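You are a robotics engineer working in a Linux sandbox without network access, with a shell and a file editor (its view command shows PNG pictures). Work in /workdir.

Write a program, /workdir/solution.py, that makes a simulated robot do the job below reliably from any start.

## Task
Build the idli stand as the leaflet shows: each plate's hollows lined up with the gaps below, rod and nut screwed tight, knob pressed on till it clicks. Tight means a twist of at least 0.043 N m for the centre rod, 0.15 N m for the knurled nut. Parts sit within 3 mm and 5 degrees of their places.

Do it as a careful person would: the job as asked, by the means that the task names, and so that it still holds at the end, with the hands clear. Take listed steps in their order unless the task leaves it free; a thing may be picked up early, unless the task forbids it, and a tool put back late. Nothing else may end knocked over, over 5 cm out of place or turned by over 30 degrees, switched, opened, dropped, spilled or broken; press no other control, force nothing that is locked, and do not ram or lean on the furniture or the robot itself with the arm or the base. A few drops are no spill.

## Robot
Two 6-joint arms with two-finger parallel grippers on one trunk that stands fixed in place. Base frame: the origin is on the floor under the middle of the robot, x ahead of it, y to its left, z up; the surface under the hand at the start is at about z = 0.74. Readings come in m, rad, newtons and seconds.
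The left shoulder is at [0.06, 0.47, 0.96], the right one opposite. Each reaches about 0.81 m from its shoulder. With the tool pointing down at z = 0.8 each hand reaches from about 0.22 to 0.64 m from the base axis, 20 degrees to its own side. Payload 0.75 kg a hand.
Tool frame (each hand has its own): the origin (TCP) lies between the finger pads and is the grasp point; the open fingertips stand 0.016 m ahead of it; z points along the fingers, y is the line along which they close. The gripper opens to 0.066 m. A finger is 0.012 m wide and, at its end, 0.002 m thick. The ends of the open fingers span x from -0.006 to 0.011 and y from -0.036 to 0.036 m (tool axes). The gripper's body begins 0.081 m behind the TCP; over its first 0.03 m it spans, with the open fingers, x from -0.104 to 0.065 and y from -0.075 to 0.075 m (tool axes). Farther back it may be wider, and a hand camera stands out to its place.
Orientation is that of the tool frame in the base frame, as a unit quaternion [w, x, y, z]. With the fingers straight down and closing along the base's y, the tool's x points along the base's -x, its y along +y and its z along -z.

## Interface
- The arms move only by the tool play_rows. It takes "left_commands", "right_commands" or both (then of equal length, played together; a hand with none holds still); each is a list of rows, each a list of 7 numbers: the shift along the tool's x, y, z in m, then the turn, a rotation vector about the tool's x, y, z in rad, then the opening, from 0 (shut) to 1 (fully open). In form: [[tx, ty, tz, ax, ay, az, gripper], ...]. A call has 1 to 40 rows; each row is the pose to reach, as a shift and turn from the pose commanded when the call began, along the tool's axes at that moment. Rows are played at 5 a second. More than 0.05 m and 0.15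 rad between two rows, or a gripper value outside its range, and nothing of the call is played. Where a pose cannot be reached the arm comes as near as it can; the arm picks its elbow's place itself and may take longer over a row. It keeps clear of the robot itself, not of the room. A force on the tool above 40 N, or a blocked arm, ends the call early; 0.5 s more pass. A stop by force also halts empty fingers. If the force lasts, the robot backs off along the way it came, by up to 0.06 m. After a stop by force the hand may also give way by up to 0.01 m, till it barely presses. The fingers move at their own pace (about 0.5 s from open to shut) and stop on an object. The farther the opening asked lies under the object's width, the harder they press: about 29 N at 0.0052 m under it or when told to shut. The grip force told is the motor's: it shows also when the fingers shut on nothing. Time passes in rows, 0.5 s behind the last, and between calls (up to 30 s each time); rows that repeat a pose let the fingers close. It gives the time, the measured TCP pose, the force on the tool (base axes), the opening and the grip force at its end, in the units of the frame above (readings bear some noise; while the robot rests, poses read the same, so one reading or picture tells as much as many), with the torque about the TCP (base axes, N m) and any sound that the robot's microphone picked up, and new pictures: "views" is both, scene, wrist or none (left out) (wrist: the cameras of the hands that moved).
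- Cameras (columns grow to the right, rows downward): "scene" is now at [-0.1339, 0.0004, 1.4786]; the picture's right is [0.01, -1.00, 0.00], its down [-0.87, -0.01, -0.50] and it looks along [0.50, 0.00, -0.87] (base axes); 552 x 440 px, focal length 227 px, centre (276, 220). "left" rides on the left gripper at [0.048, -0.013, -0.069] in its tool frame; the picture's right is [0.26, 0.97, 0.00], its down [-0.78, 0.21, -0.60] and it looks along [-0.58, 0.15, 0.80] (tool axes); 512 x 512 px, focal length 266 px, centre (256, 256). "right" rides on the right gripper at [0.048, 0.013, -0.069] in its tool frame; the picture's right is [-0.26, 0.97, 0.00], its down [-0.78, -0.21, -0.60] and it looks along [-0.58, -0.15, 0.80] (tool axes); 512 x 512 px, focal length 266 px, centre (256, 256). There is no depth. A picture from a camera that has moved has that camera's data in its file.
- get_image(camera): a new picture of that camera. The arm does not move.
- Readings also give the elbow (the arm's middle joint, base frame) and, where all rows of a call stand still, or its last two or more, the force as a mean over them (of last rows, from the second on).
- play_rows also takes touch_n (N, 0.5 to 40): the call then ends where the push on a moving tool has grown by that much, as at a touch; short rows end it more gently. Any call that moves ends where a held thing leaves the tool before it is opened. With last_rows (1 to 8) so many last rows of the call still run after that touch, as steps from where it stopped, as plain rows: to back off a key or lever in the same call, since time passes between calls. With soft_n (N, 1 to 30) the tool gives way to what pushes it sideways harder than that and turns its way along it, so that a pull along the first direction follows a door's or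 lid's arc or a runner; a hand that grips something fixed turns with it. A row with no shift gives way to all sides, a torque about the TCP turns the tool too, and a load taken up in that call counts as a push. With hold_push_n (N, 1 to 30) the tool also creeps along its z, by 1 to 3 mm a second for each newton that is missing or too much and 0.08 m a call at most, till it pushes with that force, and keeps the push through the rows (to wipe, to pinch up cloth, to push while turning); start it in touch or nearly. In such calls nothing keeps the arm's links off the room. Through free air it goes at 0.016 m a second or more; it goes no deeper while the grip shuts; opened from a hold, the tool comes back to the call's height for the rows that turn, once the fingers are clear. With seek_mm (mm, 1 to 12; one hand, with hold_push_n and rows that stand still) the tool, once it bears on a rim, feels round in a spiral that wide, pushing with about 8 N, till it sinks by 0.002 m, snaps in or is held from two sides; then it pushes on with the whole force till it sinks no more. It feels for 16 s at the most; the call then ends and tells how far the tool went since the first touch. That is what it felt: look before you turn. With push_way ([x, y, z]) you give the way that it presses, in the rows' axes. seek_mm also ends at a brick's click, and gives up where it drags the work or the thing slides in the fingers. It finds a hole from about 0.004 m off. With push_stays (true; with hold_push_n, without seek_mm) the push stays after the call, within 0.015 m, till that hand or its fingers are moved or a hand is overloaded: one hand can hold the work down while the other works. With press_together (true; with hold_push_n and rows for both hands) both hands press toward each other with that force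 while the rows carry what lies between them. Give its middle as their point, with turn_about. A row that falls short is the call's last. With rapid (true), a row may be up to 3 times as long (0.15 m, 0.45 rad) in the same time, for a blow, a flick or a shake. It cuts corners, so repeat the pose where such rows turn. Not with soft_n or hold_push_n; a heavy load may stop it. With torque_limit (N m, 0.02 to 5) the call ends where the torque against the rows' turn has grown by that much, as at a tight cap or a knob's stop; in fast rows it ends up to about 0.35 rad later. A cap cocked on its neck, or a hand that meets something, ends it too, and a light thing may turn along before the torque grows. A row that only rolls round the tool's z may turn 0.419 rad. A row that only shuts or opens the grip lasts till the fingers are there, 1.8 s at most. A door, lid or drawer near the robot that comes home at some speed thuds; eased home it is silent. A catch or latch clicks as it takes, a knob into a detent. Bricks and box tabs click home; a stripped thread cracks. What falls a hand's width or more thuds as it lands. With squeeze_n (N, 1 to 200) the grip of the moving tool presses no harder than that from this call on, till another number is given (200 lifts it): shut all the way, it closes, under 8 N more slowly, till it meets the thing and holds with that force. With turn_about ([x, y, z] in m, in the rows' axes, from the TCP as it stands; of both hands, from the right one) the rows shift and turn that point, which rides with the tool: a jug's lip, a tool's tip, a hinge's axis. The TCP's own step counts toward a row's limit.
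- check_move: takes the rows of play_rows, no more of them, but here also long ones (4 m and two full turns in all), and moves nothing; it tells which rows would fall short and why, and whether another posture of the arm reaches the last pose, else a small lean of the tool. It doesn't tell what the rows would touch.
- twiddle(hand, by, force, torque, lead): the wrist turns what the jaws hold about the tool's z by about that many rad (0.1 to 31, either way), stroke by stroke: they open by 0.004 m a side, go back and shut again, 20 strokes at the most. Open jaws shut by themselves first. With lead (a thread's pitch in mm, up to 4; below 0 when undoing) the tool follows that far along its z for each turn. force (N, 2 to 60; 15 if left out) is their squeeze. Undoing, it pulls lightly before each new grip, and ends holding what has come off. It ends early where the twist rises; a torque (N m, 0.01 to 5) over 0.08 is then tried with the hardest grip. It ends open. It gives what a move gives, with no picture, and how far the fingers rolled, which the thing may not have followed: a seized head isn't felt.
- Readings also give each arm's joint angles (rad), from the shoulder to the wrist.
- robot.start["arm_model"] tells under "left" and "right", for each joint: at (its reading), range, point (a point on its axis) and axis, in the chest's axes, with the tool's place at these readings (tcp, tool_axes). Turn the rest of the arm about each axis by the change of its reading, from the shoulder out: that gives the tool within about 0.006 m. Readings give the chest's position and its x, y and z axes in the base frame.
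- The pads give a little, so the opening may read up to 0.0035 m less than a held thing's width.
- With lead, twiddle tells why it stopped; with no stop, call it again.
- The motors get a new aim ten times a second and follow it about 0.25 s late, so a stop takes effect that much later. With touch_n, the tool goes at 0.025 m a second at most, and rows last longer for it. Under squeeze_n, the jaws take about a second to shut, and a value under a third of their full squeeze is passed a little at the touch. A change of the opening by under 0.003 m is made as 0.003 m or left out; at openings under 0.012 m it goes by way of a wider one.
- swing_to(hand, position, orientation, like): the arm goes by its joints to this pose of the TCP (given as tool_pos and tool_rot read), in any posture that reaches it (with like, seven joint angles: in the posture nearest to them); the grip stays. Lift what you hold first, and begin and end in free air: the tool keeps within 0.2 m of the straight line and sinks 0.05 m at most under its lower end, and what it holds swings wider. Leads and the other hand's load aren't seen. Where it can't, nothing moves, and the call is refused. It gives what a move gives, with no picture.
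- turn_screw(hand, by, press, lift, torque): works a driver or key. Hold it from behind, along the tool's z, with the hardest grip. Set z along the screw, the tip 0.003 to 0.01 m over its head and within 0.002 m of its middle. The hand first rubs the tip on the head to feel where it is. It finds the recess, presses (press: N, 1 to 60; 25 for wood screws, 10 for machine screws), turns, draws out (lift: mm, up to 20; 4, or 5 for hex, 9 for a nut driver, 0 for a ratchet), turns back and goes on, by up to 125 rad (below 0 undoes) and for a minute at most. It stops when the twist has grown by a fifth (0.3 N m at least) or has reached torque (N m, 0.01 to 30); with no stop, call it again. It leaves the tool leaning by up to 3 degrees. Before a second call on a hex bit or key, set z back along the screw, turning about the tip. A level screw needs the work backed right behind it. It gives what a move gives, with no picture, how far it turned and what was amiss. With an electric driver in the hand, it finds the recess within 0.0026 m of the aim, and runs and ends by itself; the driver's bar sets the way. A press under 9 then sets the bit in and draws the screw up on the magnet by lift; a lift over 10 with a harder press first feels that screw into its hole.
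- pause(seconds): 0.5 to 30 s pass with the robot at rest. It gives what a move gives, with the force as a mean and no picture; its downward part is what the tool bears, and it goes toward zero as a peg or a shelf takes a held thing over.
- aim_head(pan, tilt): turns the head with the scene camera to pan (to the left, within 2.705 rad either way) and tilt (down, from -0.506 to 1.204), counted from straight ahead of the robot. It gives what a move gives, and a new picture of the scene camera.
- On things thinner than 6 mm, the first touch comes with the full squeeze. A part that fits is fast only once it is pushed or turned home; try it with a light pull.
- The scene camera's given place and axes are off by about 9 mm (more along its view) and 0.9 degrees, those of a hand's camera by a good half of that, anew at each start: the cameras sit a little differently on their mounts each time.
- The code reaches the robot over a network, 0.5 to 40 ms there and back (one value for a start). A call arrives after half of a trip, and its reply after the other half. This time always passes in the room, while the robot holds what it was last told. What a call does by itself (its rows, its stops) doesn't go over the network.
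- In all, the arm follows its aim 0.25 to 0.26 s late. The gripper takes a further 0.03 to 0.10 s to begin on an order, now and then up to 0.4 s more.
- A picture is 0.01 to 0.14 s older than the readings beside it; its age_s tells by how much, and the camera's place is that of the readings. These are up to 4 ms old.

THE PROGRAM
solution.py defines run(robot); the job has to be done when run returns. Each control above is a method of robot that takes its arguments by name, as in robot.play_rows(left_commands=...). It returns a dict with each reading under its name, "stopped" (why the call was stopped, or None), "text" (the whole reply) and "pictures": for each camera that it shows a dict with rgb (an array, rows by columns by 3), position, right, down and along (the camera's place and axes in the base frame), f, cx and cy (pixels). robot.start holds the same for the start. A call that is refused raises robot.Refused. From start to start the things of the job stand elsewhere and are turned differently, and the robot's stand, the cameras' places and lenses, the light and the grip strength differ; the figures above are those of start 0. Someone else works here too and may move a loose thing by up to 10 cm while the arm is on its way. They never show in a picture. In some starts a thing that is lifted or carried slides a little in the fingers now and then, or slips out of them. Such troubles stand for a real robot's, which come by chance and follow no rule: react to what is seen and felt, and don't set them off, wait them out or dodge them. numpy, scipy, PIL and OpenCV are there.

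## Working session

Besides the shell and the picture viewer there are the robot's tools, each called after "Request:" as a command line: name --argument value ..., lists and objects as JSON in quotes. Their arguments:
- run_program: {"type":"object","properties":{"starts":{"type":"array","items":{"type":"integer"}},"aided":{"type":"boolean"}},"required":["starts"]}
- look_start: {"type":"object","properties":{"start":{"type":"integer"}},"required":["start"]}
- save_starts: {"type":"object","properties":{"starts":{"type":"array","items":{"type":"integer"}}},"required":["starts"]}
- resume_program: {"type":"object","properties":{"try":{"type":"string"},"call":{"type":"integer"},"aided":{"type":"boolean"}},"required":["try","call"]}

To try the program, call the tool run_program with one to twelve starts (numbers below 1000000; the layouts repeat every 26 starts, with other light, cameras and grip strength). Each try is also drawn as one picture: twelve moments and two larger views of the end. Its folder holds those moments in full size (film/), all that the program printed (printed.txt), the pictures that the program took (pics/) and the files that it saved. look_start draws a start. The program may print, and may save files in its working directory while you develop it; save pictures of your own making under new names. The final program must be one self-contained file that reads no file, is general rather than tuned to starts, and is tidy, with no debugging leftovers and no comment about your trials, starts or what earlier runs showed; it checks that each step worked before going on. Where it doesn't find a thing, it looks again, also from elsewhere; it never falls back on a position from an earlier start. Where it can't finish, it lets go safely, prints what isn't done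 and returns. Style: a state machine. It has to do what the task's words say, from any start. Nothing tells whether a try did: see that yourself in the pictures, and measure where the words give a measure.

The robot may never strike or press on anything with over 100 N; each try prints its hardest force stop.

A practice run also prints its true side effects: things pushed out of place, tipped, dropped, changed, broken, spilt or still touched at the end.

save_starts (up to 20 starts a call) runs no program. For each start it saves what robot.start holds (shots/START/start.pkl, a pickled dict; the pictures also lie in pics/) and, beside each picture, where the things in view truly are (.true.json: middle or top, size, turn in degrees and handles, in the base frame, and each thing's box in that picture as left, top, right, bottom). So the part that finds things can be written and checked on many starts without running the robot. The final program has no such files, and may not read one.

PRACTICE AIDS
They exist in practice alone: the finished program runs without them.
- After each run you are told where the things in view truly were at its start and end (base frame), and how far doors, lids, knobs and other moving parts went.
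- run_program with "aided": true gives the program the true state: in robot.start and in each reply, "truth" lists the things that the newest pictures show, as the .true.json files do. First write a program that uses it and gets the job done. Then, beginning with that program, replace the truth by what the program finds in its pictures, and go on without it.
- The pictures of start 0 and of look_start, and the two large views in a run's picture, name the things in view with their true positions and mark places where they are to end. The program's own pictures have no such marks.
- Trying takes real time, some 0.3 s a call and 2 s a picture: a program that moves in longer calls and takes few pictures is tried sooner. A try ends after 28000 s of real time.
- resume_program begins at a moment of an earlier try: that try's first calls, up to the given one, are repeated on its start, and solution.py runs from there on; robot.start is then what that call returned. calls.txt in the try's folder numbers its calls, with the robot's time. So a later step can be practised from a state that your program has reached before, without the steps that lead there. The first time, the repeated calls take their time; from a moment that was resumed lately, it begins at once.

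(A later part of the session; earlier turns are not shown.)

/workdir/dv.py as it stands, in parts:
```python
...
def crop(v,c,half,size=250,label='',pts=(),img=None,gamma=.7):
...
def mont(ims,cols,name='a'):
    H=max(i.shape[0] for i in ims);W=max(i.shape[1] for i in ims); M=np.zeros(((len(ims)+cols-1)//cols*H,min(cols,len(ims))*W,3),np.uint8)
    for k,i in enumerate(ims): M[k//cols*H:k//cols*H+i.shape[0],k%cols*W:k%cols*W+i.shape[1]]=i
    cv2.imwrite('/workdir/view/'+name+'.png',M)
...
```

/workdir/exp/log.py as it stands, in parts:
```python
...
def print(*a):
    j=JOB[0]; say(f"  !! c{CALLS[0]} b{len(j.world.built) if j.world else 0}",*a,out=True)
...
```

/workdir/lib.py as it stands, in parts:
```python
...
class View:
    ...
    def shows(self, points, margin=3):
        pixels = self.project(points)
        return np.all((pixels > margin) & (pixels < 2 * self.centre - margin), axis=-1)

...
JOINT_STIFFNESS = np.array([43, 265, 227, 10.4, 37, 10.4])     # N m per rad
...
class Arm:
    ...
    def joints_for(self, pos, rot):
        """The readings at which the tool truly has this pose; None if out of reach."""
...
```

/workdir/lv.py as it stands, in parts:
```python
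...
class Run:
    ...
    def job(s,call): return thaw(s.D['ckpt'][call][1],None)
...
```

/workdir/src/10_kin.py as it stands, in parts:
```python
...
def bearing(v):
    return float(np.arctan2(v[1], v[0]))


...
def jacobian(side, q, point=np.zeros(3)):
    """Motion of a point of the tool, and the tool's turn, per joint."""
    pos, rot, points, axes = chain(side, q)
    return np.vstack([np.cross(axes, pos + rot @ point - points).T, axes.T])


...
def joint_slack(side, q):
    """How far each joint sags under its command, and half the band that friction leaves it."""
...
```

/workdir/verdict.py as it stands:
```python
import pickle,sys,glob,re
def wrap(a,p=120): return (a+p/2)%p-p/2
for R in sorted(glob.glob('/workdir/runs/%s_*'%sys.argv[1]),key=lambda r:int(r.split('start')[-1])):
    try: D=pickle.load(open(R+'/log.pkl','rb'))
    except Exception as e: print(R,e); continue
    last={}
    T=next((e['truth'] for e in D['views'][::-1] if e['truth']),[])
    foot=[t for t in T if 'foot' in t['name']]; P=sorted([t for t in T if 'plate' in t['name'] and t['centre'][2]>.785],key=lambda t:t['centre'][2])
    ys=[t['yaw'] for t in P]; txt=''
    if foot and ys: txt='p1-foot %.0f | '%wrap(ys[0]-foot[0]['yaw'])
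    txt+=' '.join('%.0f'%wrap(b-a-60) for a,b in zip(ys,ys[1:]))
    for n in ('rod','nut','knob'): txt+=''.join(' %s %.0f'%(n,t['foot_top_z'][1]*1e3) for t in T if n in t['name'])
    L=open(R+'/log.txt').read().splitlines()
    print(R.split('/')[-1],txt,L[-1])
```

Request:
run_program --starts '[1,3,19,20,5,10,13,14,15,17,21,25]' --aided true

```text
start 1: the program ran to its end; ended at 1764 s after 1017 calls; force stops 0; side effects: none; picture: runs/046_start1/film.png
truly, at the start (base frame, m): three-legged stand foot middle [0.514, 0.028, 0.766], turned 179.0 degrees; idli plate middle [0.529, 0.4, 0.764], turned -80.0 degrees; spacer sleeve middle [0.316, 0.208, 0.759], turned -3.0 degrees; idli plate middle [0.357, 0.394, 0.764], turned -15.0 degrees; spacer sleeve middle [0.301, 0.123, 0.759], turned -98.0 degrees; idli plate middle [0.52, 0.225, 0.764], turned -50.0 degrees; spacer sleeve middle [0.4, -0.172, 0.759], turned 3.0 degrees; idli plate middle [0.568, -0.307, 0.764], turned -109.0 degrees; spacer sleeve middle [0.322, 0.074, 0.759], turned 135.0 degrees; idli plate middle [0.326, -0.38, 0.761], turned -146.0 degrees; spacer sleeve middle [0.338, 0.013, 0.759], turned -91.0 degrees; wide washer middle [0.447, -0.086, 0.763], turned -90.0 degrees; centre rod middle [0.345, 0.174, 0.845], turned -90.0 degrees; knurled nut middle [0.625, -0.114, 0.752], turned -57.0 degrees; black lifting knob middle [0.374, -0.08, 0.765], turned -37.0 degrees; green work board middle [0.446, 0.049, 0.755], turned -90.0 degrees
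truly, at the end (base frame, m): idli plate middle [0.436, 0.093, 0.847], turned -82.0 degrees; idli plate middle [0.436, 0.093, 0.875], turned 96.0 degrees; idli plate middle [0.436, 0.093, 0.791], turned 158.0 degrees; idli plate middle [0.436, 0.093, 0.819], turned -21.0 degrees; idli plate middle [0.436, 0.093, 0.903], turned 38.0 degrees; knurled nut middle [0.436, 0.093, 0.938], turned -79.0 degrees; black lifting knob middle [0.436, 0.093, 0.96], turned -17.0 degrees
  !! c154 b2 SCREW: the rod is not in the fingers
END built 15 calls 1017 pics 114 clock 1764 cpu 183 mem 202

start 3: the program ran to its end; ended at 2342 s after 1154 calls; force stops 3, the hardest at 40 N; side effects: none; picture: runs/046_start3/film.png
truly, at the start (base frame, m): three-legged stand foot middle [0.523, -0.106, 0.766], turned -89.0 degrees; idli plate middle [0.577, 0.244, 0.764], turned -79.0 degrees; spacer sleeve middle [0.315, 0.003, 0.747], turned -153.0 degrees; idli plate middle [0.373, 0.301, 0.763], turned 113.0 degrees; spacer sleeve middle [0.342, -0.101, 0.759], turned 6.0 degrees; idli plate middle [0.568, 0.069, 0.764], turned -49.0 degrees; idli plate middle [0.63, -0.521, 0.762], turned -62.0 degrees; spacer sleeve middle [0.369, -0.339, 0.759], turned 80.0 degrees; idli plate middle [0.401, -0.546, 0.761], turned -86.0 degrees; spacer sleeve middle [0.404, -0.427, 0.759], turned -87.0 degrees; wide washer middle [0.497, -0.242, 0.763], turned -89.0 degrees; centre rod middle [0.394, 0.017, 0.845], turned -89.0 degrees; knurled nut middle [0.562, -0.211, 0.758], turned 152.0 degrees; black lifting knob middle [0.379, -0.222, 0.765], turned -126.0 degrees; green work board middle [0.496, -0.107, 0.755], turned -89.0 degrees
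truly, at the end (base frame, m): idli plate middle [0.429, 0.148, 0.819], turned -94.0 degrees; idli plate middle [0.429, 0.148, 0.847], turned 86.0 degrees; idli plate middle [0.429, 0.148, 0.791], turned -34.0 degrees; idli plate middle [0.429, 0.148, 0.875], turned 26.0 degrees; idli plate middle [0.429, 0.148, 0.903], turned -153.0 degrees; wide washer middle [0.498, -0.242, 0.763], turned -89.0 degrees; knurled nut middle [0.562, -0.211, 0.758], turned 152.0 degrees; black lifting knob middle [0.379, -0.222, 0.765], turned -126.0 degrees
  !! c66 b0 SET_DOWN: the right arm was stopped: stopped in row 4 (right hand): the held thing left the tool; the commanded pose is now the measured one
  !! c606 b9 PICK: the left arm was stopped: stopped in row 1 (left hand): the force on the tool passed its limit at 40 N (the readings are from after the stop); the commanded pose is now the measured one
  !! c666 b9 PICK: the left arm was stopped: stopped in row 2 (left hand): the force on the tool passed its limit at 40 N (the readings are from after the stop); the commanded pose is now the measured one
  !! c727 b9 PICK: the left arm was stopped: stopped in row 1 (left hand): the force on the tool passed its limit at 40 N (the readings are from after the stop); the commanded pose is now the measured one
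  !! c864 b11 ALIGN: the stand is not where it was
  !! c908 b11 ALIGN: the stand is not where it was
  !! c1057 b11 PICK: the sleeve is not where it was
  !! c1108 b11 CHOOSE: there is no way to bring the sleeve
  !! c1153 b11 Not done: sleeve not put on, washer not put on, nut not put on, knob not put on
END built 11 calls 1154 pics 249 clock 2342 cpu 251 mem 202

start 19: the program ran to its end; ended at 1632 s after 905 calls; force stops 0; side effects: none; picture: runs/046_start19/film.png
truly, at the start (base frame, m): three-legged stand foot middle [0.509, -0.022, 0.766], turned -70.0 degrees; idli plate middle [0.582, 0.357, 0.764], turned -80.0 degrees; spacer sleeve middle [0.317, -0.026, 0.747], turned -161.0 degrees; idli plate middle [0.41, 0.35, 0.764], turned -15.0 degrees; spacer sleeve middle [0.369, 0.206, 0.759], turned 57.0 degrees; idli plate middle [0.56, 0.152, 0.764], turned -96.0 degrees; spacer sleeve middle [0.313, -0.111, 0.748], turned -91.0 degrees; idli plate middle [0.581, -0.379, 0.764], turned -2.0 degrees; spacer sleeve middle [0.387, 0.029, 0.759], turned 91.0 degrees; idli plate middle [0.38, -0.311, 0.764], turned -89.0 degrees; spacer sleeve middle [0.63, -0.108, 0.759], turned -110.0 degrees; wide washer middle [0.5, -0.129, 0.763], turned -90.0 degrees; centre rod middle [0.398, 0.13, 0.845], turned -90.0 degrees; knurled nut middle [0.644, -0.171, 0.758], turned -115.0 degrees; black lifting knob middle [0.386, -0.063, 0.765], turned -163.0 degrees; green work board middle [0.499, 0.006, 0.755], turned -90.0 degrees
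truly, at the end (base frame, m): idli plate middle [0.374, 0.076, 0.847], turned -157.0 degrees; idli plate middle [0.374, 0.076, 0.903], turned -37.0 degrees; idli plate middle [0.374, 0.077, 0.791], turned -156.0 degrees; idli plate middle [0.374, 0.077, 0.819], turned -99.0 degrees; idli plate middle [0.374, 0.077, 0.875], turned 22.0 degrees; knurled nut middle [0.374, 0.076, 0.938], turned -102.0 degrees; black lifting knob middle [0.374, 0.076, 0.96], turned 105.0 degrees
END built 15 calls 905 pics 100 clock 1632 cpu 173 mem 202

start 20: the program ran to its end; ended at 1649 s after 946 calls; force stops 0; side effects: none; picture: runs/046_start20/film.png
truly, at the start (base frame, m): three-legged stand foot middle [0.539, -0.122, 0.766], turned 90.0 degrees; idli plate middle [0.62, 0.251, 0.764], turned -80.0 degrees; spacer sleeve middle [0.476, 0.053, 0.759], turned 74.0 degrees; idli plate middle [0.448, 0.245, 0.764], turned -15.0 degrees; spacer sleeve middle [0.357, -0.054, 0.748], turned -89.0 degrees; idli plate middle [0.61, 0.076, 0.764], turned -50.0 degrees; spacer sleeve middle [0.647, -0.316, 0.759], turned -19.0 degrees; idli plate middle [0.676, -0.453, 0.764], turned 174.0 degrees; spacer sleeve middle [0.455, -0.177, 0.759], turned -180.0 degrees; idli plate middle [0.422, -0.449, 0.764], turned -92.0 degrees; spacer sleeve middle [0.604, -0.212, 0.759], turned 19.0 degrees; wide washer middle [0.537, -0.235, 0.763], turned -90.0 degrees; centre rod middle [0.435, 0.025, 0.845], turned -90.0 degrees; knurled nut middle [0.433, -0.032, 0.758], turned 53.0 degrees; black lifting knob middle [0.666, -0.177, 0.765], turned 61.0 degrees; green work board middle [0.536, -0.1, 0.755], turned -90.0 degrees
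truly, at the end (base frame, m): idli plate middle [0.42, -0.151, 0.875], turned 149.0 degrees; idli plate middle [0.42, -0.151, 0.847], turned 91.0 degrees; idli plate middle [0.42, -0.151, 0.903], turned -31.0 degrees; idli plate middle [0.42, -0.151, 0.791], turned -149.0 degrees; idli plate middle [0.42, -0.151, 0.819], turned 150.0 degrees; centre rod middle [0.42, -0.151, 0.865], turned -96.0 degrees; knurled nut middle [0.42, -0.151, 0.938], turned 86.0 degrees; black lifting knob middle [0.42, -0.151, 0.96], turned 73.0 degrees
  !! c482 b7 PICK: the sleeve is not where it was
END built 15 calls 946 pics 114 clock 1649 cpu 164 mem 204

start 5: the program ran to its end; ended at 1474 s after 837 calls; force stops 0; side effects: none; picture: runs/046_start5/film.png
truly, at the start (base frame, m): three-legged stand foot middle [0.522, 0.0, 0.766], turned -90.0 degrees; idli plate middle [0.581, 0.35, 0.764], turned -80.0 degrees; spacer sleeve middle [0.34, 0.187, 0.759], turned 167.0 degrees; idli plate middle [0.409, 0.345, 0.764], turned -15.0 degrees; spacer sleeve middle [0.444, -0.112, 0.759], turned -3.0 degrees; idli plate middle [0.57, 0.175, 0.764], turned -50.0 degrees; spacer sleeve middle [0.354, -0.219, 0.759], turned -42.0 degrees; idli plate middle [0.631, -0.293, 0.764], turned 26.0 degrees; spacer sleeve middle [0.45, -0.182, 0.759], turned -5.0 degrees; idli plate middle [0.409, -0.345, 0.764], turned -65.0 degrees; spacer sleeve middle [0.407, -0.041, 0.759], turned -14.0 degrees; wide washer middle [0.495, -0.135, 0.763], turned -90.0 degrees; centre rod middle [0.395, 0.125, 0.845], turned -90.0 degrees; knurled nut middle [0.338, -0.009, 0.758], turned -13.0 degrees; black lifting knob middle [0.552, -0.125, 0.765], turned -114.0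 degrees; green work board middle [0.495, 0.0, 0.755], turned -90.0 degrees
truly, at the end (base frame, m): idli plate middle [0.374, 0.065, 0.819], turned -95.0 degrees; idli plate middle [0.374, 0.066, 0.903], turned -37.0 degrees; idli plate middle [0.374, 0.066, 0.791], turned 86.0 degrees; idli plate middle [0.374, 0.066, 0.847], turned 85.0 degrees; idli plate middle [0.374, 0.066, 0.875], turned 25.0 degrees; knurled nut middle [0.374, 0.065, 0.938], turned -149.0 degrees; black lifting knob middle [0.374, 0.065, 0.96], turned -132.0 degrees
END built 15 calls 837 pics 96 clock 1474 cpu 170 mem 203

start 10: the program ran to its end; ended at 1660 s after 912 calls; force stops 0; side effects: none; picture: runs/046_start10/film.png
truly, at the start (base frame, m): three-legged stand foot middle [0.483, 0.009, 0.766], turned 94.0 degrees; idli plate middle [0.519, 0.393, 0.764], turned -80.0 degrees; spacer sleeve middle [0.338, -0.004, 0.759], turned -112.0 degrees; idli plate middle [0.331, 0.478, 0.762], turned -103.0 degrees; spacer sleeve middle [0.267, 0.095, 0.759], turned 170.0 degrees; idli plate middle [0.508, 0.218, 0.764], turned -50.0 degrees; spacer sleeve middle [0.5, -0.11, 0.759], turned 24.0 degrees; idli plate middle [0.598, -0.269, 0.761], turned 69.0 degrees; spacer sleeve middle [0.347, 0.102, 0.759], turned -42.0 degrees; idli plate middle [0.328, -0.308, 0.764], turned 88.0 degrees; spacer sleeve middle [0.356, 0.031, 0.759], turned -112.0 degrees; wide washer middle [0.432, -0.092, 0.763], turned -90.0 degrees; centre rod middle [0.333, 0.168, 0.845], turned -90.0 degrees; knurled nut middle [0.368, -0.161, 0.758], turned -180.0 degrees; black lifting knob middle [0.586, 0.028, 0.765], turned -94.0 degrees; green work board middle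 [0.432, 0.043, 0.755], turned -90.0 degrees
truly, at the end (base frame, m): idli plate middle [0.392, 0.107, 0.819], turned -141.0 degrees; idli plate middle [0.392, 0.107, 0.875], turned -22.0 degrees; idli plate middle [0.391, 0.107, 0.791], turned -79.0 degrees; idli plate middle [0.392, 0.107, 0.847], turned 39.0 degrees; idli plate middle [0.392, 0.107, 0.903], turned -83.0 degrees; knurled nut middle [0.392, 0.107, 0.938], turned 56.0 degrees; black lifting knob middle [0.392, 0.107, 0.96], turned -103.0 degrees
END built 15 calls 912 pics 105 clock 1660 cpu 189 mem 202

start 13: the program ran to its end; ended at 1677 s after 942 calls; force stops 0; side effects: none; picture: runs/046_start13/film.png
truly, at the start (base frame, m): three-legged stand foot middle [0.571, 0.066, 0.766], turned 177.0 degrees; idli plate middle [0.581, 0.45, 0.764], turned -80.0 degrees; spacer sleeve middle [0.311, 0.16, 0.747], turned 148.0 degrees; idli plate middle [0.409, 0.445, 0.764], turned -15.0 degrees; spacer sleeve middle [0.329, 0.269, 0.759], turned -44.0 degrees; idli plate middle [0.57, 0.275, 0.764], turned -50.0 degrees; spacer sleeve middle [0.342, 0.219, 0.759], turned 90.0 degrees; idli plate middle [0.661, -0.246, 0.761], turned 78.0 degrees; spacer sleeve middle [0.455, -0.086, 0.759], turned -71.0 degrees; idli plate middle [0.444, -0.287, 0.764], turned 27.0 degrees; spacer sleeve middle [0.45, -0.027, 0.759], turned 146.0 degrees; wide washer middle [0.495, -0.035, 0.763], turned -90.0 degrees; centre rod middle [0.395, 0.225, 0.845], turned -90.0 degrees; knurled nut middle [0.339, -0.055, 0.758], turned 169.0 degrees; black lifting knob middle [0.338, 0.08, 0.765], turned 75.0 degrees; green work board middle [0.495, 0.1, 0.755], turned -90.0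 degrees
truly, at the end (base frame, m): idli plate middle [0.45, 0.121, 0.819], turned 62.0 degrees; idli plate middle [0.45, 0.12, 0.847], turned 2.0 degrees; idli plate middle [0.449, 0.121, 0.791], turned -116.0 degrees; idli plate middle [0.45, 0.121, 0.903], turned 122.0 degrees; idli plate middle [0.45, 0.121, 0.875], turned -176.0 degrees; knurled nut middle [0.45, 0.121, 0.938], turned 129.0 degrees; black lifting knob middle [0.45, 0.121, 0.96], turned -14.0 degrees
  !! c712 b13 CHOOSE: no nut is to be seen
END built 15 calls 942 pics 118 clock 1677 cpu 176 mem 204

start 14: the program ran to its end; ended at 1497 s after 827 calls; force stops 0; side effects: none; picture: runs/046_start14/film.png
truly, at the start (base frame, m): three-legged stand foot middle [0.559, -0.227, 0.766], turned -93.0 degrees; idli plate middle [0.53, 0.3, 0.764], turned -81.0 degrees; spacer sleeve middle [0.532, 0.0, 0.759], turned -134.0 degrees; idli plate middle [0.335, 0.334, 0.764], turned 165.0 degrees; spacer sleeve middle [0.297, -0.072, 0.759], turned 70.0 degrees; idli plate middle [0.455, 0.111, 0.764], turned 5.0 degrees; spacer sleeve middle [0.384, -0.239, 0.759], turned 75.0 degrees; idli plate middle [0.564, -0.485, 0.761], turned -155.0 degrees; spacer sleeve middle [0.287, 0.067, 0.759], turned -104.0 degrees; idli plate middle [0.345, -0.45, 0.764], turned -118.0 degrees; spacer sleeve middle [0.59, -0.098, 0.759], turned -174.0 degrees; wide washer middle [0.436, -0.184, 0.763], turned -91.0 degrees; centre rod middle [0.34, 0.078, 0.845], turned -91.0 degrees; knurled nut middle [0.282, 0.022, 0.758], turned 6.0 degrees; black lifting knob middle [0.597, -0.032, 0.765], turned -67.0 degrees; green work board middle [0.438, -0.049, 0.755], turned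 -91.0 degrees
truly, at the end (base frame, m): idli plate middle [0.411, -0.085, 0.819], turned -3.0 degrees; idli plate middle [0.412, -0.084, 0.903], turned 177.0 degrees; spacer sleeve middle [0.412, -0.084, 0.922], turned -134.0 degrees; idli plate middle [0.411, -0.085, 0.791], turned 60.0 degrees; idli plate middle [0.412, -0.084, 0.847], turned 177.0 degrees; idli plate middle [0.412, -0.084, 0.875], turned -123.0 degrees; centre rod middle [0.411, -0.084, 0.865], turned -114.0 degrees; knurled nut middle [0.411, -0.084, 0.938], turned -56.0 degrees; black lifting knob middle [0.411, -0.084, 0.96], turned -72.0 degrees
END built 15 calls 827 pics 93 clock 1497 cpu 164 mem 201

start 15: the program ran to its end; ended at 1913 s after 1009 calls; force stops 0; side effects: none; picture: runs/046_start15/film.png
truly, at the start (base frame, m): three-legged stand foot middle [0.472, 0.0, 0.766], turned -90.0 degrees; idli plate middle [0.531, 0.35, 0.764], turned -80.0 degrees; spacer sleeve middle [0.393, -0.054, 0.759], turned 37.0 degrees; idli plate middle [0.348, 0.421, 0.762], turned -92.0 degrees; spacer sleeve middle [0.282, 0.146, 0.759], turned 2.0 degrees; idli plate middle [0.52, 0.175, 0.764], turned -50.0 degrees; spacer sleeve middle [0.303, 0.07, 0.759], turned -55.0 degrees; idli plate middle [0.575, -0.327, 0.764], turned 0.0 degrees; spacer sleeve middle [0.586, -0.057, 0.759], turned -89.0 degrees; idli plate middle [0.383, -0.326, 0.764], turned 92.0 degrees; wide washer middle [0.445, -0.135, 0.763], turned -90.0 degrees; centre rod middle [0.345, 0.125, 0.845], turned -90.0 degrees; knurled nut middle [0.63, -0.068, 0.746], turned -29.0 degrees; black lifting knob middle [0.399, -0.16, 0.765], turned -146.0 degrees; green work board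 middle [0.445, 0.0, 0.755], turned -90.0 degrees
truly, at the end (base frame, m): three-legged stand foot middle [0.388, 0.071, 0.766], turned -77.0 degrees; idli plate middle [0.401, 0.074, 0.819], turned -137.0 degrees; idli plate middle [0.401, 0.074, 0.903], turned 162.0 degrees; idli plate middle [0.401, 0.074, 0.791], turned -77.0 degrees; idli plate middle [0.401, 0.074, 0.847], turned -78.0 degrees; idli plate middle [0.401, 0.074, 0.875], turned -138.0 degrees; knurled nut middle [0.401, 0.074, 0.938], turned -22.0 degrees; black lifting knob middle [0.401, 0.074, 0.96], turned -20.0 degrees
  !! c227 b2 PICK: the plate is not where it was
  !! c377 b4 THREAD: the left arm was stopped: stopped in row 6 (left hand): the held thing left the tool; the commanded pose is now the measured one
  !! c681 b10 PICK: the left arm was stopped: stopped in row 6 (left hand): the held thing left the tool; the commanded pose is now the measured one
END built 15 calls 1009 pics 154 clock 1913 cpu 210 mem 202

start 17: the program ran to its end; ended at 1615 s after 910 calls; force stops 0; side effects: none; picture: runs/046_start17/film.png
truly, at the start (base frame, m): three-legged stand foot middle [0.483, -0.012, 0.766], turned 0.0 degrees; idli plate middle [0.58, 0.357, 0.764], turned -80.0 degrees; spacer sleeve middle [0.391, 0.03, 0.759], turned 10.0 degrees; idli plate middle [0.408, 0.351, 0.764], turned -15.0 degrees; spacer sleeve middle [0.372, -0.016, 0.759], turned 30.0 degrees; idli plate middle [0.57, 0.182, 0.764], turned -50.0 degrees; spacer sleeve middle [0.439, 0.08, 0.759], turned -10.0 degrees; idli plate middle [0.626, -0.423, 0.762], turned 158.0 degrees; spacer sleeve middle [0.652, -0.177, 0.759], turned -22.0 degrees; idli plate middle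 [0.412, -0.339, 0.764], turned -65.0 degrees; spacer sleeve middle [0.337, 0.014, 0.759], turned -160.0 degrees; wide washer middle [0.497, -0.128, 0.763], turned -90.0 degrees; centre rod middle [0.395, 0.131, 0.845], turned -90.0 degrees; knurled nut middle [0.637, -0.1, 0.758], turned -85.0 degrees; black lifting knob middle [0.549, -0.101, 0.765], turned 118.0 degrees; green work board middle [0.496, 0.007, 0.755], turned -90.0 degrees
truly, at the end (base frame, m): idli plate middle [0.378, -0.085, 0.819], turned -90.0 degrees; idli plate middle [0.378, -0.085, 0.875], turned 149.0 degrees; spacer sleeve middle [0.378, -0.085, 0.894], turned 46.0 degrees; idli plate middle [0.378, -0.085, 0.847], turned -151.0 degrees; idli plate middle [0.378, -0.084, 0.791], turned 90.0 degrees; spacer sleeve middle [0.378, -0.085, 0.922], turned 55.0 degrees; idli plate middle [0.378, -0.084, 0.903], turned -32.0 degrees; wide washer middle [0.378, -0.085, 0.931], turned -31.0 degrees; centre rod middle [0.378, -0.085, 0.865], turned -139.0 degrees; knurled nut middle [0.378, -0.085, 0.938], turned -101.0 degrees; black lifting knob middle [0.378, -0.085, 0.96], turned 134.0 degrees
  !! c89 b0 SET_DOWN: the left arm was stopped: stopped in row 3 (left hand): the held thing left the tool; the commanded pose is now the measured one
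END built 15 calls 910 pics 111 clock 1615 cpu 180 mem 202

start 21: the program ran to its end; ended at 1251 s after 682 calls; force stops 1, the hardest at 40 N; side effects: none; picture: runs/046_start21/film.png
truly, at the start (base frame, m): three-legged stand foot middle [0.522, 0.1, 0.766], turned -90.0 degrees; idli plate middle [0.581, 0.45, 0.764], turned -80.0 degrees; spacer sleeve middle [0.419, 0.03, 0.759], turned 44.0 degrees; idli plate middle [0.409, 0.445, 0.764], turned -15.0 degrees; idli plate middle [0.57, 0.275, 0.764], turned -50.0 degrees; spacer sleeve middle [0.568, 0.001, 0.759], turned -97.0 degrees; idli plate middle [0.606, -0.309, 0.764], turned 25.0 degrees; spacer sleeve middle [0.361, 0.02, 0.759], turned -151.0 degrees; idli plate middle [0.395, -0.262, 0.764], turned -94.0 degrees; spacer sleeve middle [0.448, -0.145, 0.759], turned 36.0 degrees; wide washer middle [0.495, -0.035, 0.763], turned -90.0 degrees; centre rod middle [0.395, 0.225, 0.845], turned -90.0 degrees; knurled nut middle [0.383, 0.089, 0.758], turned 17.0 degrees; black lifting knob middle [0.407, 0.175, 0.765], turned -69.0 degrees; green work board middle [0.495, 0.1, 0.755], turned -90.0 degrees
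truly, at the end (base frame, m): idli plate middle [0.371, 0.162, 0.819], turned 28.0 degrees; idli plate middle [0.371, 0.162, 0.847], turned -32.0 degrees; idli plate middle [0.371, 0.162, 0.791], turned -32.0 degrees; idli plate middle [0.371, 0.163, 0.875], turned 27.0 degrees; idli plate middle [0.371, 0.163, 0.903], turned -152.0 degrees; wide washer middle [0.493, -0.033, 0.763], turned -100.0 degrees; knurled nut middle [0.494, 0.362, 0.758], turned 56.0 degrees; black lifting knob middle [0.474, 0.322, 0.765], turned -20.0 degrees
  !! c666 b12 PICK: the left arm was stopped: stopped in row 6 (left hand): the force on the tool passed its limit at 40 N (the readings are from after the stop); the commanded pose is now the measured one
  !! c667 b12 SET_DOWN: there is no way to place the washer
  !! c668 b12 SET_DOWN: there is no way to place the washer
  !! c669 b12 SET_DOWN: there is no way to place the washer
  !! c670 b12 SET_DOWN: there is no way to place the washer
  !! c670 b12 SET_DOWN: there is no way to place the washer
  !! c670 b12 SET_DOWN: there is no way to place the washer
  !! c670 b12 SET_DOWN: there is no way to place the washer
  !! c670 b12 Not done: washer not put on, nut not put on, knob not put on
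END built 12 calls 682 pics 85 clock 1250 cpu 158 mem 202

start 25: the program ran to its end; ended at 2767 s after 1357 calls; force stops 2, the hardest at 40 N; side effects: none; picture: runs/046_start25/film.png
truly, at the start (base frame, m): three-legged stand foot middle [0.455, -0.065, 0.766], turned -87.0 degrees; idli plate middle [0.522, 0.363, 0.764], turned -72.0 degrees; spacer sleeve middle [0.266, 0.07, 0.747], turned -123.0 degrees; idli plate middle [0.334, 0.326, 0.764], turned 82.0 degrees; spacer sleeve middle [0.552, -0.121, 0.759], turned 17.0 degrees; idli plate middle [0.52, 0.125, 0.764], turned -50.0 degrees; idli plate middle [0.572, -0.476, 0.762], turned -66.0 degrees; spacer sleeve middle [0.314, -0.074, 0.759], turned -60.0 degrees; idli plate middle [0.359, -0.395, 0.764], turned -65.0 degrees; spacer sleeve middle [0.318, 0.027, 0.759], turned 169.0 degrees; wide washer middle [0.445, -0.185, 0.763], turned -90.0 degrees; centre rod middle [0.345, 0.075, 0.845], turned -90.0 degrees; knurled nut middle [0.358, -0.013, 0.758], turned -74.0 degrees; black lifting knob middle [0.605, -0.244, 0.765], turned 128.0 degrees; green work board middle [0.445, -0.05, 0.755], turned -90.0 degrees
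truly, at the end (base frame, m): idli plate middle [0.327, -0.132, 0.819], turned -92.0 degrees; idli plate middle [0.327, -0.132, 0.903], turned 88.0 degrees; idli plate middle [0.327, -0.132, 0.847], turned -33.0 degrees; idli plate middle [0.326, -0.132, 0.791], turned -32.0 degrees; idli plate middle [0.327, -0.131, 0.875], turned 148.0 degrees; knurled nut middle [0.327, -0.132, 0.938], turned -25.0 degrees; black lifting knob middle [0.605, -0.244, 0.765], turned 128.0 degrees
  !! c679 b11 PICK: the left arm was stopped: stopped in row 2 (left hand): the force on the tool passed its limit at 40 N (the readings are from after the stop); the commanded pose is now the measured one
  !! c738 b11 PICK: the left arm was stopped: stopped in row 2 (left hand): the force on the tool passed its limit at 40 N (the readings are from after the stop); the commanded pose is now the measured one
  !! c813 b11 THREAD: there is no way to place the sleeve
  !! c1023 b14 CHOOSE: no knob is to be seen
  !! c1071 b14 CHOOSE: no knob is to be seen
  !! c1119 b14 CHOOSE: no knob is to be seen
  !! c1167 b14 CHOOSE: no knob is to be seen
  !! c1215 b14 CHOOSE: no knob is to be seen
  !! c1259 b14 CHOOSE: no knob is to be seen
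  !! c1311 b14 CHOOSE: no knob is to be seen
  !! c1356 b14 CHOOSE: no knob is to be seen
  !! c1356 b14 Not done: knob not put on
END built 14 calls 1357 pics 293 clock 2767 cpu 289 mem 204
```

```bash
cd /workdir; python3 verdict.py 046; cat lg.sh; ./lg.sh 046_start21 650 672 170
```

```text
046_start1 p1-foot 0 | 1 -1 -2 2 rod 957 nut 944 knob 975 END built 15 calls 1017 pics 114 clock 1764 cpu 183 mem 202
046_start3 p1-foot 0 | 0 0 0 1 rod 957 nut 764 knob 779 END built 11 calls 1154 pics 249 clock 2342 cpu 251 mem 202
046_start5 p1-foot -3 | -1 0 0 -2 rod 957 nut 944 knob 975 END built 15 calls 837 pics 96 clock 1474 cpu 170 mem 203
046_start10 p1-foot 1 | -2 0 -1 -1 rod 957 nut 944 knob 975 END built 15 calls 912 pics 105 clock 1660 cpu 189 mem 202
046_start13 p1-foot -6 | -2 0 2 -2 rod 957 nut 944 knob 975 END built 15 calls 942 pics 118 clock 1677 cpu 176 mem 204
046_start14 p1-foot 2 | -3 0 0 0 rod 957 nut 944 knob 975 END built 15 calls 827 pics 93 clock 1497 cpu 164 mem 201
046_start15 p1-foot 0 | 0 -1 0 0 rod 957 nut 944 knob 975 END built 15 calls 1009 pics 154 clock 1913 cpu 210 mem 202
046_start17 p1-foot 1 | 0 -1 0 -1 rod 957 knob 975 END built 15 calls 910 pics 111 clock 1615 cpu 180 mem 202
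046_start19 p1-foot -4 | -3 2 -1 1 rod 957 nut 944 knob 975 END built 15 calls 905 pics 100 clock 1632 cpu 173 mem 202
046_start20 p1-foot 0 | -1 1 -2 0 rod 957 nut 944 knob 975 END built 15 calls 946 pics 114 clock 1649 cpu 164 mem 204
046_start21 p1-foot 0 | 0 0 0 0 rod 957 nut 764 knob 779 END built 12 calls 682 pics 85 clock 1250 cpu 158 mem 202
046_start25 p1-foot 0 | 0 -1 1 0 rod 957 nut 944 knob 779 END built 14 calls 1357 pics 293 clock 2767 cpu 289 mem 204
#!/bin/bash
# lg.sh RUN FROMCALL TOCALL : log between two calls
awk -v a=$2 -v b=$3 '/^[0-9]+s call/{c=$3} c>=a&&c<=b' /workdir/runs/$1/log.txt | sed 's/  */ /g; s/\[ /[/g' | cut -c1-${4:-150}
1223s call 666 RECOVER built 12
1225s call 667 SET_DOWN built 12
 !! c667 b12 SET_DOWN: there is no way to place the washer
1225s call 667 RECOVER built 12
1226s call 668 SET_DOWN built 12
 !! c668 b12 SET_DOWN: there is no way to place the washer
1226s call 668 RECOVER built 12
1228s call 669 SET_DOWN built 12
 !! c669 b12 SET_DOWN: there is no way to place the washer
1228s call 669 RECOVER built 12
1229s call 670 SET_DOWN built 12
 !! c670 b12 SET_DOWN: there is no way to place the washer
1229s call 670 RECOVER built 12
1229s call 670 SET_DOWN built 12
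 !! c670 b12 SET_DOWN: there is no way to place the washer
1229s call 670 RECOVER built 12
1229s call 670 SET_DOWN built 12
 !! c670 b12 SET_DOWN: there is no way to place the washer
1229s call 670 RECOVER built 12
1229s call 670 SET_DOWN built 12
 !! c670 b12 SET_DOWN: there is no way to place the washer
1229s call 670 FINISH built 12
 !! c670 b12 Not done: washer not put on, nut not put on, knob not put on
 lower z767.0 False [0.7 -0.4 8.6] 807:-1/3 800:-0/3 793:-1/3 787:-0/1 780:-1/-0 776:3/1 776:5/8
 grip 36 z778.8 F[-8.9 11.8 1.5] Tz0.04 gap36.2 fg0.1
END built 12 calls 682 pics 85 clock 1250 cpu 158 mem 202
```

```bash
cd /workdir && ./lg.sh 046_start3 585 612 170 | grep -v "pic "; echo ....; ./lg.sh 046_start3 715 800 170 | grep -v "pic \|found" | head -50
```

```text
1153s call 606 RECOVER built 9
 grip 30 z762.5 F[2. -3.3 -1.2] Tz0.01 gap30.4 fg0.0
1157s call 609 SURVEY built 9
 found plate [401.3 -544.3 758. ] y0 m0.00
 found sleeve [315.7 4.6 747.4] y0 m0.00
 found sleeve [675.4 -112.5 747.4] y0 m0.00
 found washer [497.3 -241.9 762.6] y0 m0.73
 found nut [561.9 -211. 759.1] y0 m0.78
 found knob [379. -222.7 772.1] y-0 m0.41
....
1433s call 727 RECOVER built 9
 grip 30 z761.8 F[-3.5 5.3 -0.4] Tz0.01 gap30.4 fg0.0
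1437s call 730 SURVEY built 9
1522s call 766 CHOOSE built 9
 plan left sleeve [315.7 4.6 747.4] y0 m0.00 pitch -0.26 cost 4.2 
1522s call 766 PICK built 9
 stand plate [429. 146.9 881.5] y-3 m0.30 ERR [-0. -0.1] dy0 tt0 z[0.863, 0.887] mis-0.2
 saw sleeve [316.1 5.6 747.4] y0 m0.27 ERR [0.1 -0.4] tt0 z[0.74, 0.755]
 saw sleeve [316.1 5.7 747.5] y0 m0.40 ERR [0.1 -0.3] tt0 z[0.74, 0.755]
 settle [0.1 1.1 -1.2] 0.5deg
 settle [0.6 1.9 -2.6] 0.7deg
 grip 0 z761.0 F[-5.3 5.7 18.9] Tz-0.10 gap14.6 fg27.1
1566s call 786 THREAD built 9
 hold [1.4 -0.1 14.5] by [0.5 -0.1 0.3] [-0. -0.4 0. ] m0.57 ERR [1.8 -0.3] tt1 z[0.981, 0.997]
 lower z984.1 True [0.9 -1. -4.7] 998:2/1 990:-3/3 987:1/-0 985:1/1 979:-3/3
 lower z971.1 True [-0.3 0.3 -0.5] 977:1/1 973:-1/2 972:1/3 971:2/3
 lower z948.1 True [0.2 0.2 -0.6] 965:0/6 959:0/3 953:-0/3 951:3/4 947:1/1
 lower z922.1 True [0.4 -0.2 -0.4] 922:-1/3
 lower z911.1 True [0.5 -0.5 -0.3] 919:1/1 913:-2/4 911:-0/-3
 lower z903.1 False [0. 0.6 4.3] 909:1/0 907:2/7
 grip 31 z906.1 F[10. -7.5 1. ] Tz-0.02 gap30.5 fg0.0
```

```bash
cd /workdir && ./lg.sh 046_start21 625 665 170 | tail -22; echo; ./lg.sh 046_start3 570 605 170 | tail -9;  ./lg.sh 046_start3 640 665 170 | tail -6; ./lg.sh 046_start3 700 726 170 | tail -6; echo; ./lg.sh 046_start25 650 678 170 | tail -8;  ./lg.sh 046_start25 715 737 170 | tail -7; ./lg.sh 046_start25 775 830 170 | grep -v pic
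```

```text
1187s call 646 INSPECT built 12
 pic 81 r
 stand plate [370.6 162.5 909.2] y58 m0.36 ERR [-2.4 2.5] dy0 tt0 z[0.891, 0.915] mis0.4
1190s call 649 CHOOSE built 12
 plan left washer [492.2 -32.4 763.2] y-0 m0.34 pitch 0.52 cost 3.5 
1190s call 649 PICK built 12
 pic 82 l
 stand plate [370. 162. 909.3] y58 m0.34 ERR [-3. 2.] dy0 tt0 z[0.891, 0.915] mis0.4
 pic 83 l
 saw washer [492.9 -32.6 763. ] y-0 m0.48 ERR [-2.1 2.4] tt0 z[0.762, 0.764]
 pic 84 l
 saw washer [492.9 -32.5 763.2] y-0 m0.70 ERR [-2.1 2.5] tt0 z[0.762, 0.764]
 settle [1.3 0.6 0.2] 0.3deg
 settle [0.6 -0.3 0.3] 0.6deg
 grip 0 z775.7 F[2.5 -3.9 2.5] Tz0.07 gap20.5 fg33.0
 >> stopped in row 6 (left hand): the force on the tool passed its limit at 40 N (the readings are from after the stop); the commanded pose is now the measured one
 !! c666 b12 PICK: the left arm was stopped: stopped in row 6 (left hand): the force on the tool passed its limit at 40 N (the readings are from after the stop); the comm

 saw sleeve [315. 3.5 749.1] y-179 t173@69 m0.27 ERR [0. 0.5] tt0 z[0.74, 0.755]
 pic 88 l
 saw sleeve [315.2 2.8 748.2] y-0 m0.26 ERR [0.2 -0.2] tt0 z[0.74, 0.755]
 pic 89 l
 saw sleeve [315. 2.8 748.3] y-0 m0.33 ERR [0. -0.2] tt0 z[0.74, 0.755]
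 settle [0.5 0.2 1.7] 0.3deg
 settle [1.3 1.7 -3.1] 0.3deg
 >> stopped in row 1 (left hand): the force on the tool passed its limit at 40 N (the readings are from after the stop); the commanded pose is now the measured one
 !! c606 b9 PICK: the left arm was stopped: stopped in row 1 (left hand): the force on the tool passed its limit at 40 N (the readings are from after the stop); the comma
 saw sleeve [315.9 5.2 748.2] y-0 m0.27 ERR [-0.1 0.2] tt0 z[0.74, 0.755]
 pic 110 l
 saw sleeve [315.8 5.3 747.6] y-0 m0.35 ERR [-0.2 0.3] tt0 z[0.74, 0.755]
 settle [-0.2 0.6 -0.5] 0.4deg
 >> stopped in row 2 (left hand): the force on the tool passed its limit at 40 N (the readings are from after the stop); the commanded pose is now the measured one
 !! c666 b9 PICK: the left arm was stopped: stopped in row 2 (left hand): the force on the tool passed its limit at 40 N (the readings are from after the stop); the comma
 pic 130 l
 saw sleeve [315.9 5. 747.9] y0 m0.35 ERR [-0.1 0. ] tt0 z[0.74, 0.755]
 settle [-0.2 0.4 -0.2] 0.2deg
 settle [2.1 2.6 -1.9] 0.2deg
 >> stopped in row 1 (left hand): the force on the tool passed its limit at 40 N (the readings are from after the stop); the commanded pose is now the measured one
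 !! c727 b9 PICK: the left arm was stopped: stopped in row 1 (left hand): the force on the tool passed its limit at 40 N (the readings are from after the stop); the comma

 saw sleeve [270.3 65.9 747.1] y178 t168@26 m0.44 ERR [4.3 -4.1] tt0 z[0.74, 0.755]
 pic 89 l
 saw sleeve [269.1 65.4 747.6] y-0 m0.39 ERR [3.1 -4.6] tt0 z[0.74, 0.755]
 pic 90 l
 saw sleeve [269. 65.4 747.9] y0 m0.14 ERR [3. -4.6] tt0 z[0.74, 0.755]
 settle [-1.1 0.3 -0.7] 0.3deg
 >> stopped in row 2 (left hand): the force on the tool passed its limit at 40 N (the readings are from after the stop); the commanded pose is now the measured one
 !! c679 b11 PICK: the left arm was stopped: stopped in row 2 (left hand): the force on the tool passed its limit at 40 N (the readings are from after the stop); the comm
 pic 110 l
 saw sleeve [269.2 64.6 755.1] y121 t6@113 m0.47 ERR [3.2 -5.4] tt0 z[0.74, 0.755]
 pic 111 l
 saw sleeve [268.8 65.3 748.1] y-180 t177@-155 m0.27 ERR [2.8 -4.7] tt0 z[0.74, 0.755]
 settle [-0.5 1.2 -0.5] 0.7deg
 >> stopped in row 2 (left hand): the force on the tool passed its limit at 40 N (the readings are from after the stop); the commanded pose is now the measured one
 !! c738 b11 PICK: the left arm was stopped: stopped in row 2 (left hand): the force on the tool passed its limit at 40 N (the readings are from after the stop); the comm
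1515s call 785 CHOOSE built 11
 plan left sleeve [269.6 66.1 747.4] y0 m0.00 pitch 0.65 cost 4.7 
1515s call 785 PICK built 11
 stand plate [329.4 -137.6 909.6] y58 m0.25 ERR [2.4 -5.6] dy0 tt0 z[0.891, 0.915] mis-0.2
 saw sleeve [268.9 65.6 747.4] y-0 m0.30 ERR [2.9 -4.4] tt0 z[0.74, 0.755]
 saw sleeve [268.8 65.6 747.9] y-180 t178@168 m0.24 ERR [2.8 -4.4] tt0 z[0.74, 0.755]
1544s call 793 CHOOSE built 11
 plan right sleeve [268.8 65.6 747.9] y-180 t178@168 m0.24 pitch -0.15 cost 5.0 
1544s call 793 PICK built 11
 stand plate [329. -136.4 909.6] y58 m0.24 ERR [2. -4.4] dy0 tt0 z[0.891, 0.915] mis-0.2
 saw sleeve [269. 66.1 747.4] y-0 m0.32 ERR [3. -3.9] tt0 z[0.74, 0.755]
 saw sleeve [269.2 66.1 747.6] y0 m0.29 ERR [3.2 -3.9] tt0 z[0.74, 0.755]
 settle [-1.3 -0.1 -0.9] 0.3deg
 settle [2.6 -1.3 -0.2] 0.4deg
 grip 0 z759.6 F[-4.8 -4.7 8.7] Tz0.01 gap14.6 fg22.6
1586s call 813 THREAD built 11
 !! c813 b11 THREAD: there is no way to place the sleeve
1586s call 813 RECOVER built 11
1587s call 814 SET_DOWN built 11
 hold [0.9 -0. 12. ] by [-0.1 -0. -0.2] [0. -0.1 0. ] m0.74 ERR [0.8 -4.9] tt1 z[0.797, 0.813]
 settle [-0.7 -0.8 -1.8] 0.2deg
 lower z769.2 False [1.7 0.1 1.3] 775:-0/3 772:1/-0 771:1/3 770:2/12
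 grip 31 z770.7 F[-1.5 -0.2 -0.7] Tz0.04 gap30.6 fg0.1
1606s call 825 CHOOSE built 11
 plan right sleeve [507. -355.2 759.4] y20 m0.00 pitch 0.78 cost 4.5 
1606s call 825 PICK built 11
 stand plate [328.8 -136.6 909.6] y58 m0.17 ERR [1.8 -4.6] dy0 tt0 z[0.891, 0.915] mis-0.2
 saw sleeve [506.8 -355.1 759.4] y0 m0.32 ERR [0.8 -5.1] tt0 z[0.752, 0.767]
 saw sleeve [506.8 -355.1 759.4] y0 m0.59 ERR [0.8 -5.1] tt0 z[0.752, 0.767]
 settle [0.1 -0. 0.6] 0.5deg
 settle [0.5 -0.3 -0.4] 0.0deg
 grip 0 z771.9 F[-10.9 -6.3 4.5] Tz-0.05 gap14.6 fg22.7
```

```bash
cd /workdir && export OMP_NUM_THREADS=1 && cat > t3.py <<'E'
from lv import *
for run,ns in (('046_start21',[84]),('046_start3',[89,110,130,151]),('046_start25',[90,111])):
    R=Run(run)
    for n in ns:
        v=R[n]; a=v.arm; p=v.job.plan
        for tag,q in (('hover',v.q),('grasp',a.joints_for(p.pos,p.rot))):
            J=jacobian(a.side,q); fr=joint_slack(a.side,q)[1]*JOINT_STIFFNESS
            A=np.linalg.inv(J.T)[:3]*fr
            worst=max(np.linalg.norm(A@np.array(s)) for s in itertools.product((-1,1),repeat=6))
            print(run,n,tag,q,'worst %.0f'%worst,np.linalg.norm(A,axis=0),'tilt %.2f yaw %.2f'%(np.arccos(-p.rot[2,2]),bearing(p.rot[:,2])),p.rot[:,1])
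E
python3 t3.py
```

```text
046_start21 84 hover [ 0.94  0.99  0.87 -0.32  0.81  0.58] worst 38 [ 0.17 22.01 15.84  0.05  0.6   0.08] tilt 0.52 yaw -0.46 [0.45 0.9  0.  ]
046_start21 84 grasp [ 0.94  1.06  0.87 -0.34  0.74  0.62] worst 38 [ 0.17 22.15 15.84  0.06  0.6   0.09] tilt 0.52 yaw -0.46 [0.45 0.9  0.  ]
046_start3 89 hover [0.99 0.95 0.93 0.19 1.42 0.81] worst 34 [ 0.17 19.73 14.63  0.01  0.58  0.05] tilt 0.26 yaw 3.07 [0.07 1.   0.  ]
046_start3 89 grasp [0.99 1.02 0.94 0.2  1.34 0.79] worst 34 [ 0.17 19.63 14.45  0.01  0.57  0.05] tilt 0.26 yaw 3.07 [0.07 1.   0.  ]
046_start3 110 hover [0.98 0.94 0.94 0.19 1.41 0.8 ] worst 34 [ 0.17 19.38 14.36  0.01  0.57  0.05] tilt 0.26 yaw 3.07 [0.07 1.   0.  ]
046_start3 110 grasp [0.98 1.02 0.95 0.2  1.33 0.78] worst 33 [ 0.17 19.26 14.16  0.01  0.56  0.05] tilt 0.26 yaw 3.07 [0.07 1.   0.  ]
046_start3 130 hover [0.98 0.93 0.97 0.2  1.38 0.85] worst 32 [ 0.17 18.72 13.84  0.01  0.55  0.05] tilt 0.26 yaw 3.13 [0.02 1.   0.  ]
046_start3 130 grasp [0.98 1.01 0.97 0.21 1.31 0.83] worst 33 [ 0.17 18.82 13.82  0.01  0.55  0.05] tilt 0.26 yaw 3.13 [0.02 1.   0.  ]
046_start3 151 hover [0.67 0.71 0.68 0.05 1.89 0.4 ] worst 50 [ 0.18 27.16 22.11  0.01  0.86  0.05] tilt 0.26 yaw -3.11 [-0.03  1.    0.  ]
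046_start3 151 grasp [0.98 1.   1.   0.21 1.29 0.87] worst 32 [ 0.17 18.32 13.42  0.01  0.54  0.05] tilt 0.26 yaw -3.11 [-0.03  1.    0.  ]
046_start25 90 hover [ 0.9   0.85  1.27  0.41  1.5  -2.36] worst 24 [ 0.18 14.1  10.3   0.02  0.42  0.06] tilt 0.65 yaw -3.11 [ 0.03 -1.    0.  ]
046_start25 90 grasp [ 0.9   0.94  1.25  0.41  1.43 -2.39] worst 24 [ 0.18 14.31 10.39  0.02  0.42  0.06] tilt 0.65 yaw -3.11 [ 0.03 -1.    0.  ]
046_start25 111 hover [ 0.86  0.72  1.48  0.53  1.28 -2.36] worst 20 [ 0.2  12.33  8.75  0.02  0.37  0.06] tilt 0.64 yaw -2.77 [ 0.22 -0.97  0.11]
046_start25 111 grasp [ 0.86  0.81  1.48  0.55  1.21 -2.42] worst 20 [ 0.2  12.47  8.76  0.03  0.36  0.06] tilt 0.64 yaw -2.77 [ 0.22 -0.97  0.11]
```

```bash
cd /workdir && export OMP_NUM_THREADS=1 && cat > t4.py <<'E'
from lv import *
ims=[]
R=Run('046_start21')
for n in (83,84): v=R[n]; ims.append(crop(v,[.4929,-.0326,.763],.03,300,'21 '+str(n)))
R=Run('046_start25'); B=None
for n in range(len(R.E)-40,len(R.E)):
    v=R[n]; c=np.array([.445+.003,-.185-.0045,.76])
    if v.shows(c,30) and np.linalg.norm(v.pos-c)<.36 and len(ims)<4: ims.append(crop(v,c,.03,300,'25 '+str(n)))
for run,ns,c in (('046_start3',[89,130],[.3155,.004,.748]),('046_start25',[90,111],[.269,.0655,.748])):
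    R=Run(run)
    for n in ns: ims.append(crop(R[n],c,.05,300,run[4:]+' '+str(n)))
mont(ims,4)
E
python3 t4.py; sed -n 660,675p runs/046_start21/calls.txt;  sed -n 600,610p runs/046_start3/calls.txt; sed -n 674,682p runs/046_start25/calls.txt
```

```text
660 1216.8 s play_rows
661 1217.7 s play_rows
662 1218.7 s play_rows
663 1219.6 s play_rows
664 1221.0 s play_rows
665 1222.6 s play_rows
666 1223.4 s swing_to
667 1224.9 s play_rows
668 1226.3 s play_rows
669 1227.8 s play_rows
670 1229.0 s play_rows
671 1231.6 s play_rows
672 1232.8 s play_rows
673 1233.9 s play_rows
674 1235.0 s play_rows
675 1236.2 s play_rows
600 1147.4 s play_rows
601 1148.4 s play_rows
602 1149.3 s play_rows
603 1150.3 s play_rows
604 1151.2 s play_rows
605 1152.0 s play_rows
606 1152.8 s swing_to
607 1153.7 s play_rows
608 1155.1 s play_rows
609 1156.6 s play_rows
610 1164.2 s play_rows
674 1256.1 s play_rows
675 1257.0 s play_rows
676 1258.0 s play_rows
677 1258.9 s play_rows
678 1260.0 s play_rows
679 1261.2 s swing_to
680 1262.2 s play_rows
681 1263.7 s play_rows
682 1272.3 s play_rows
```

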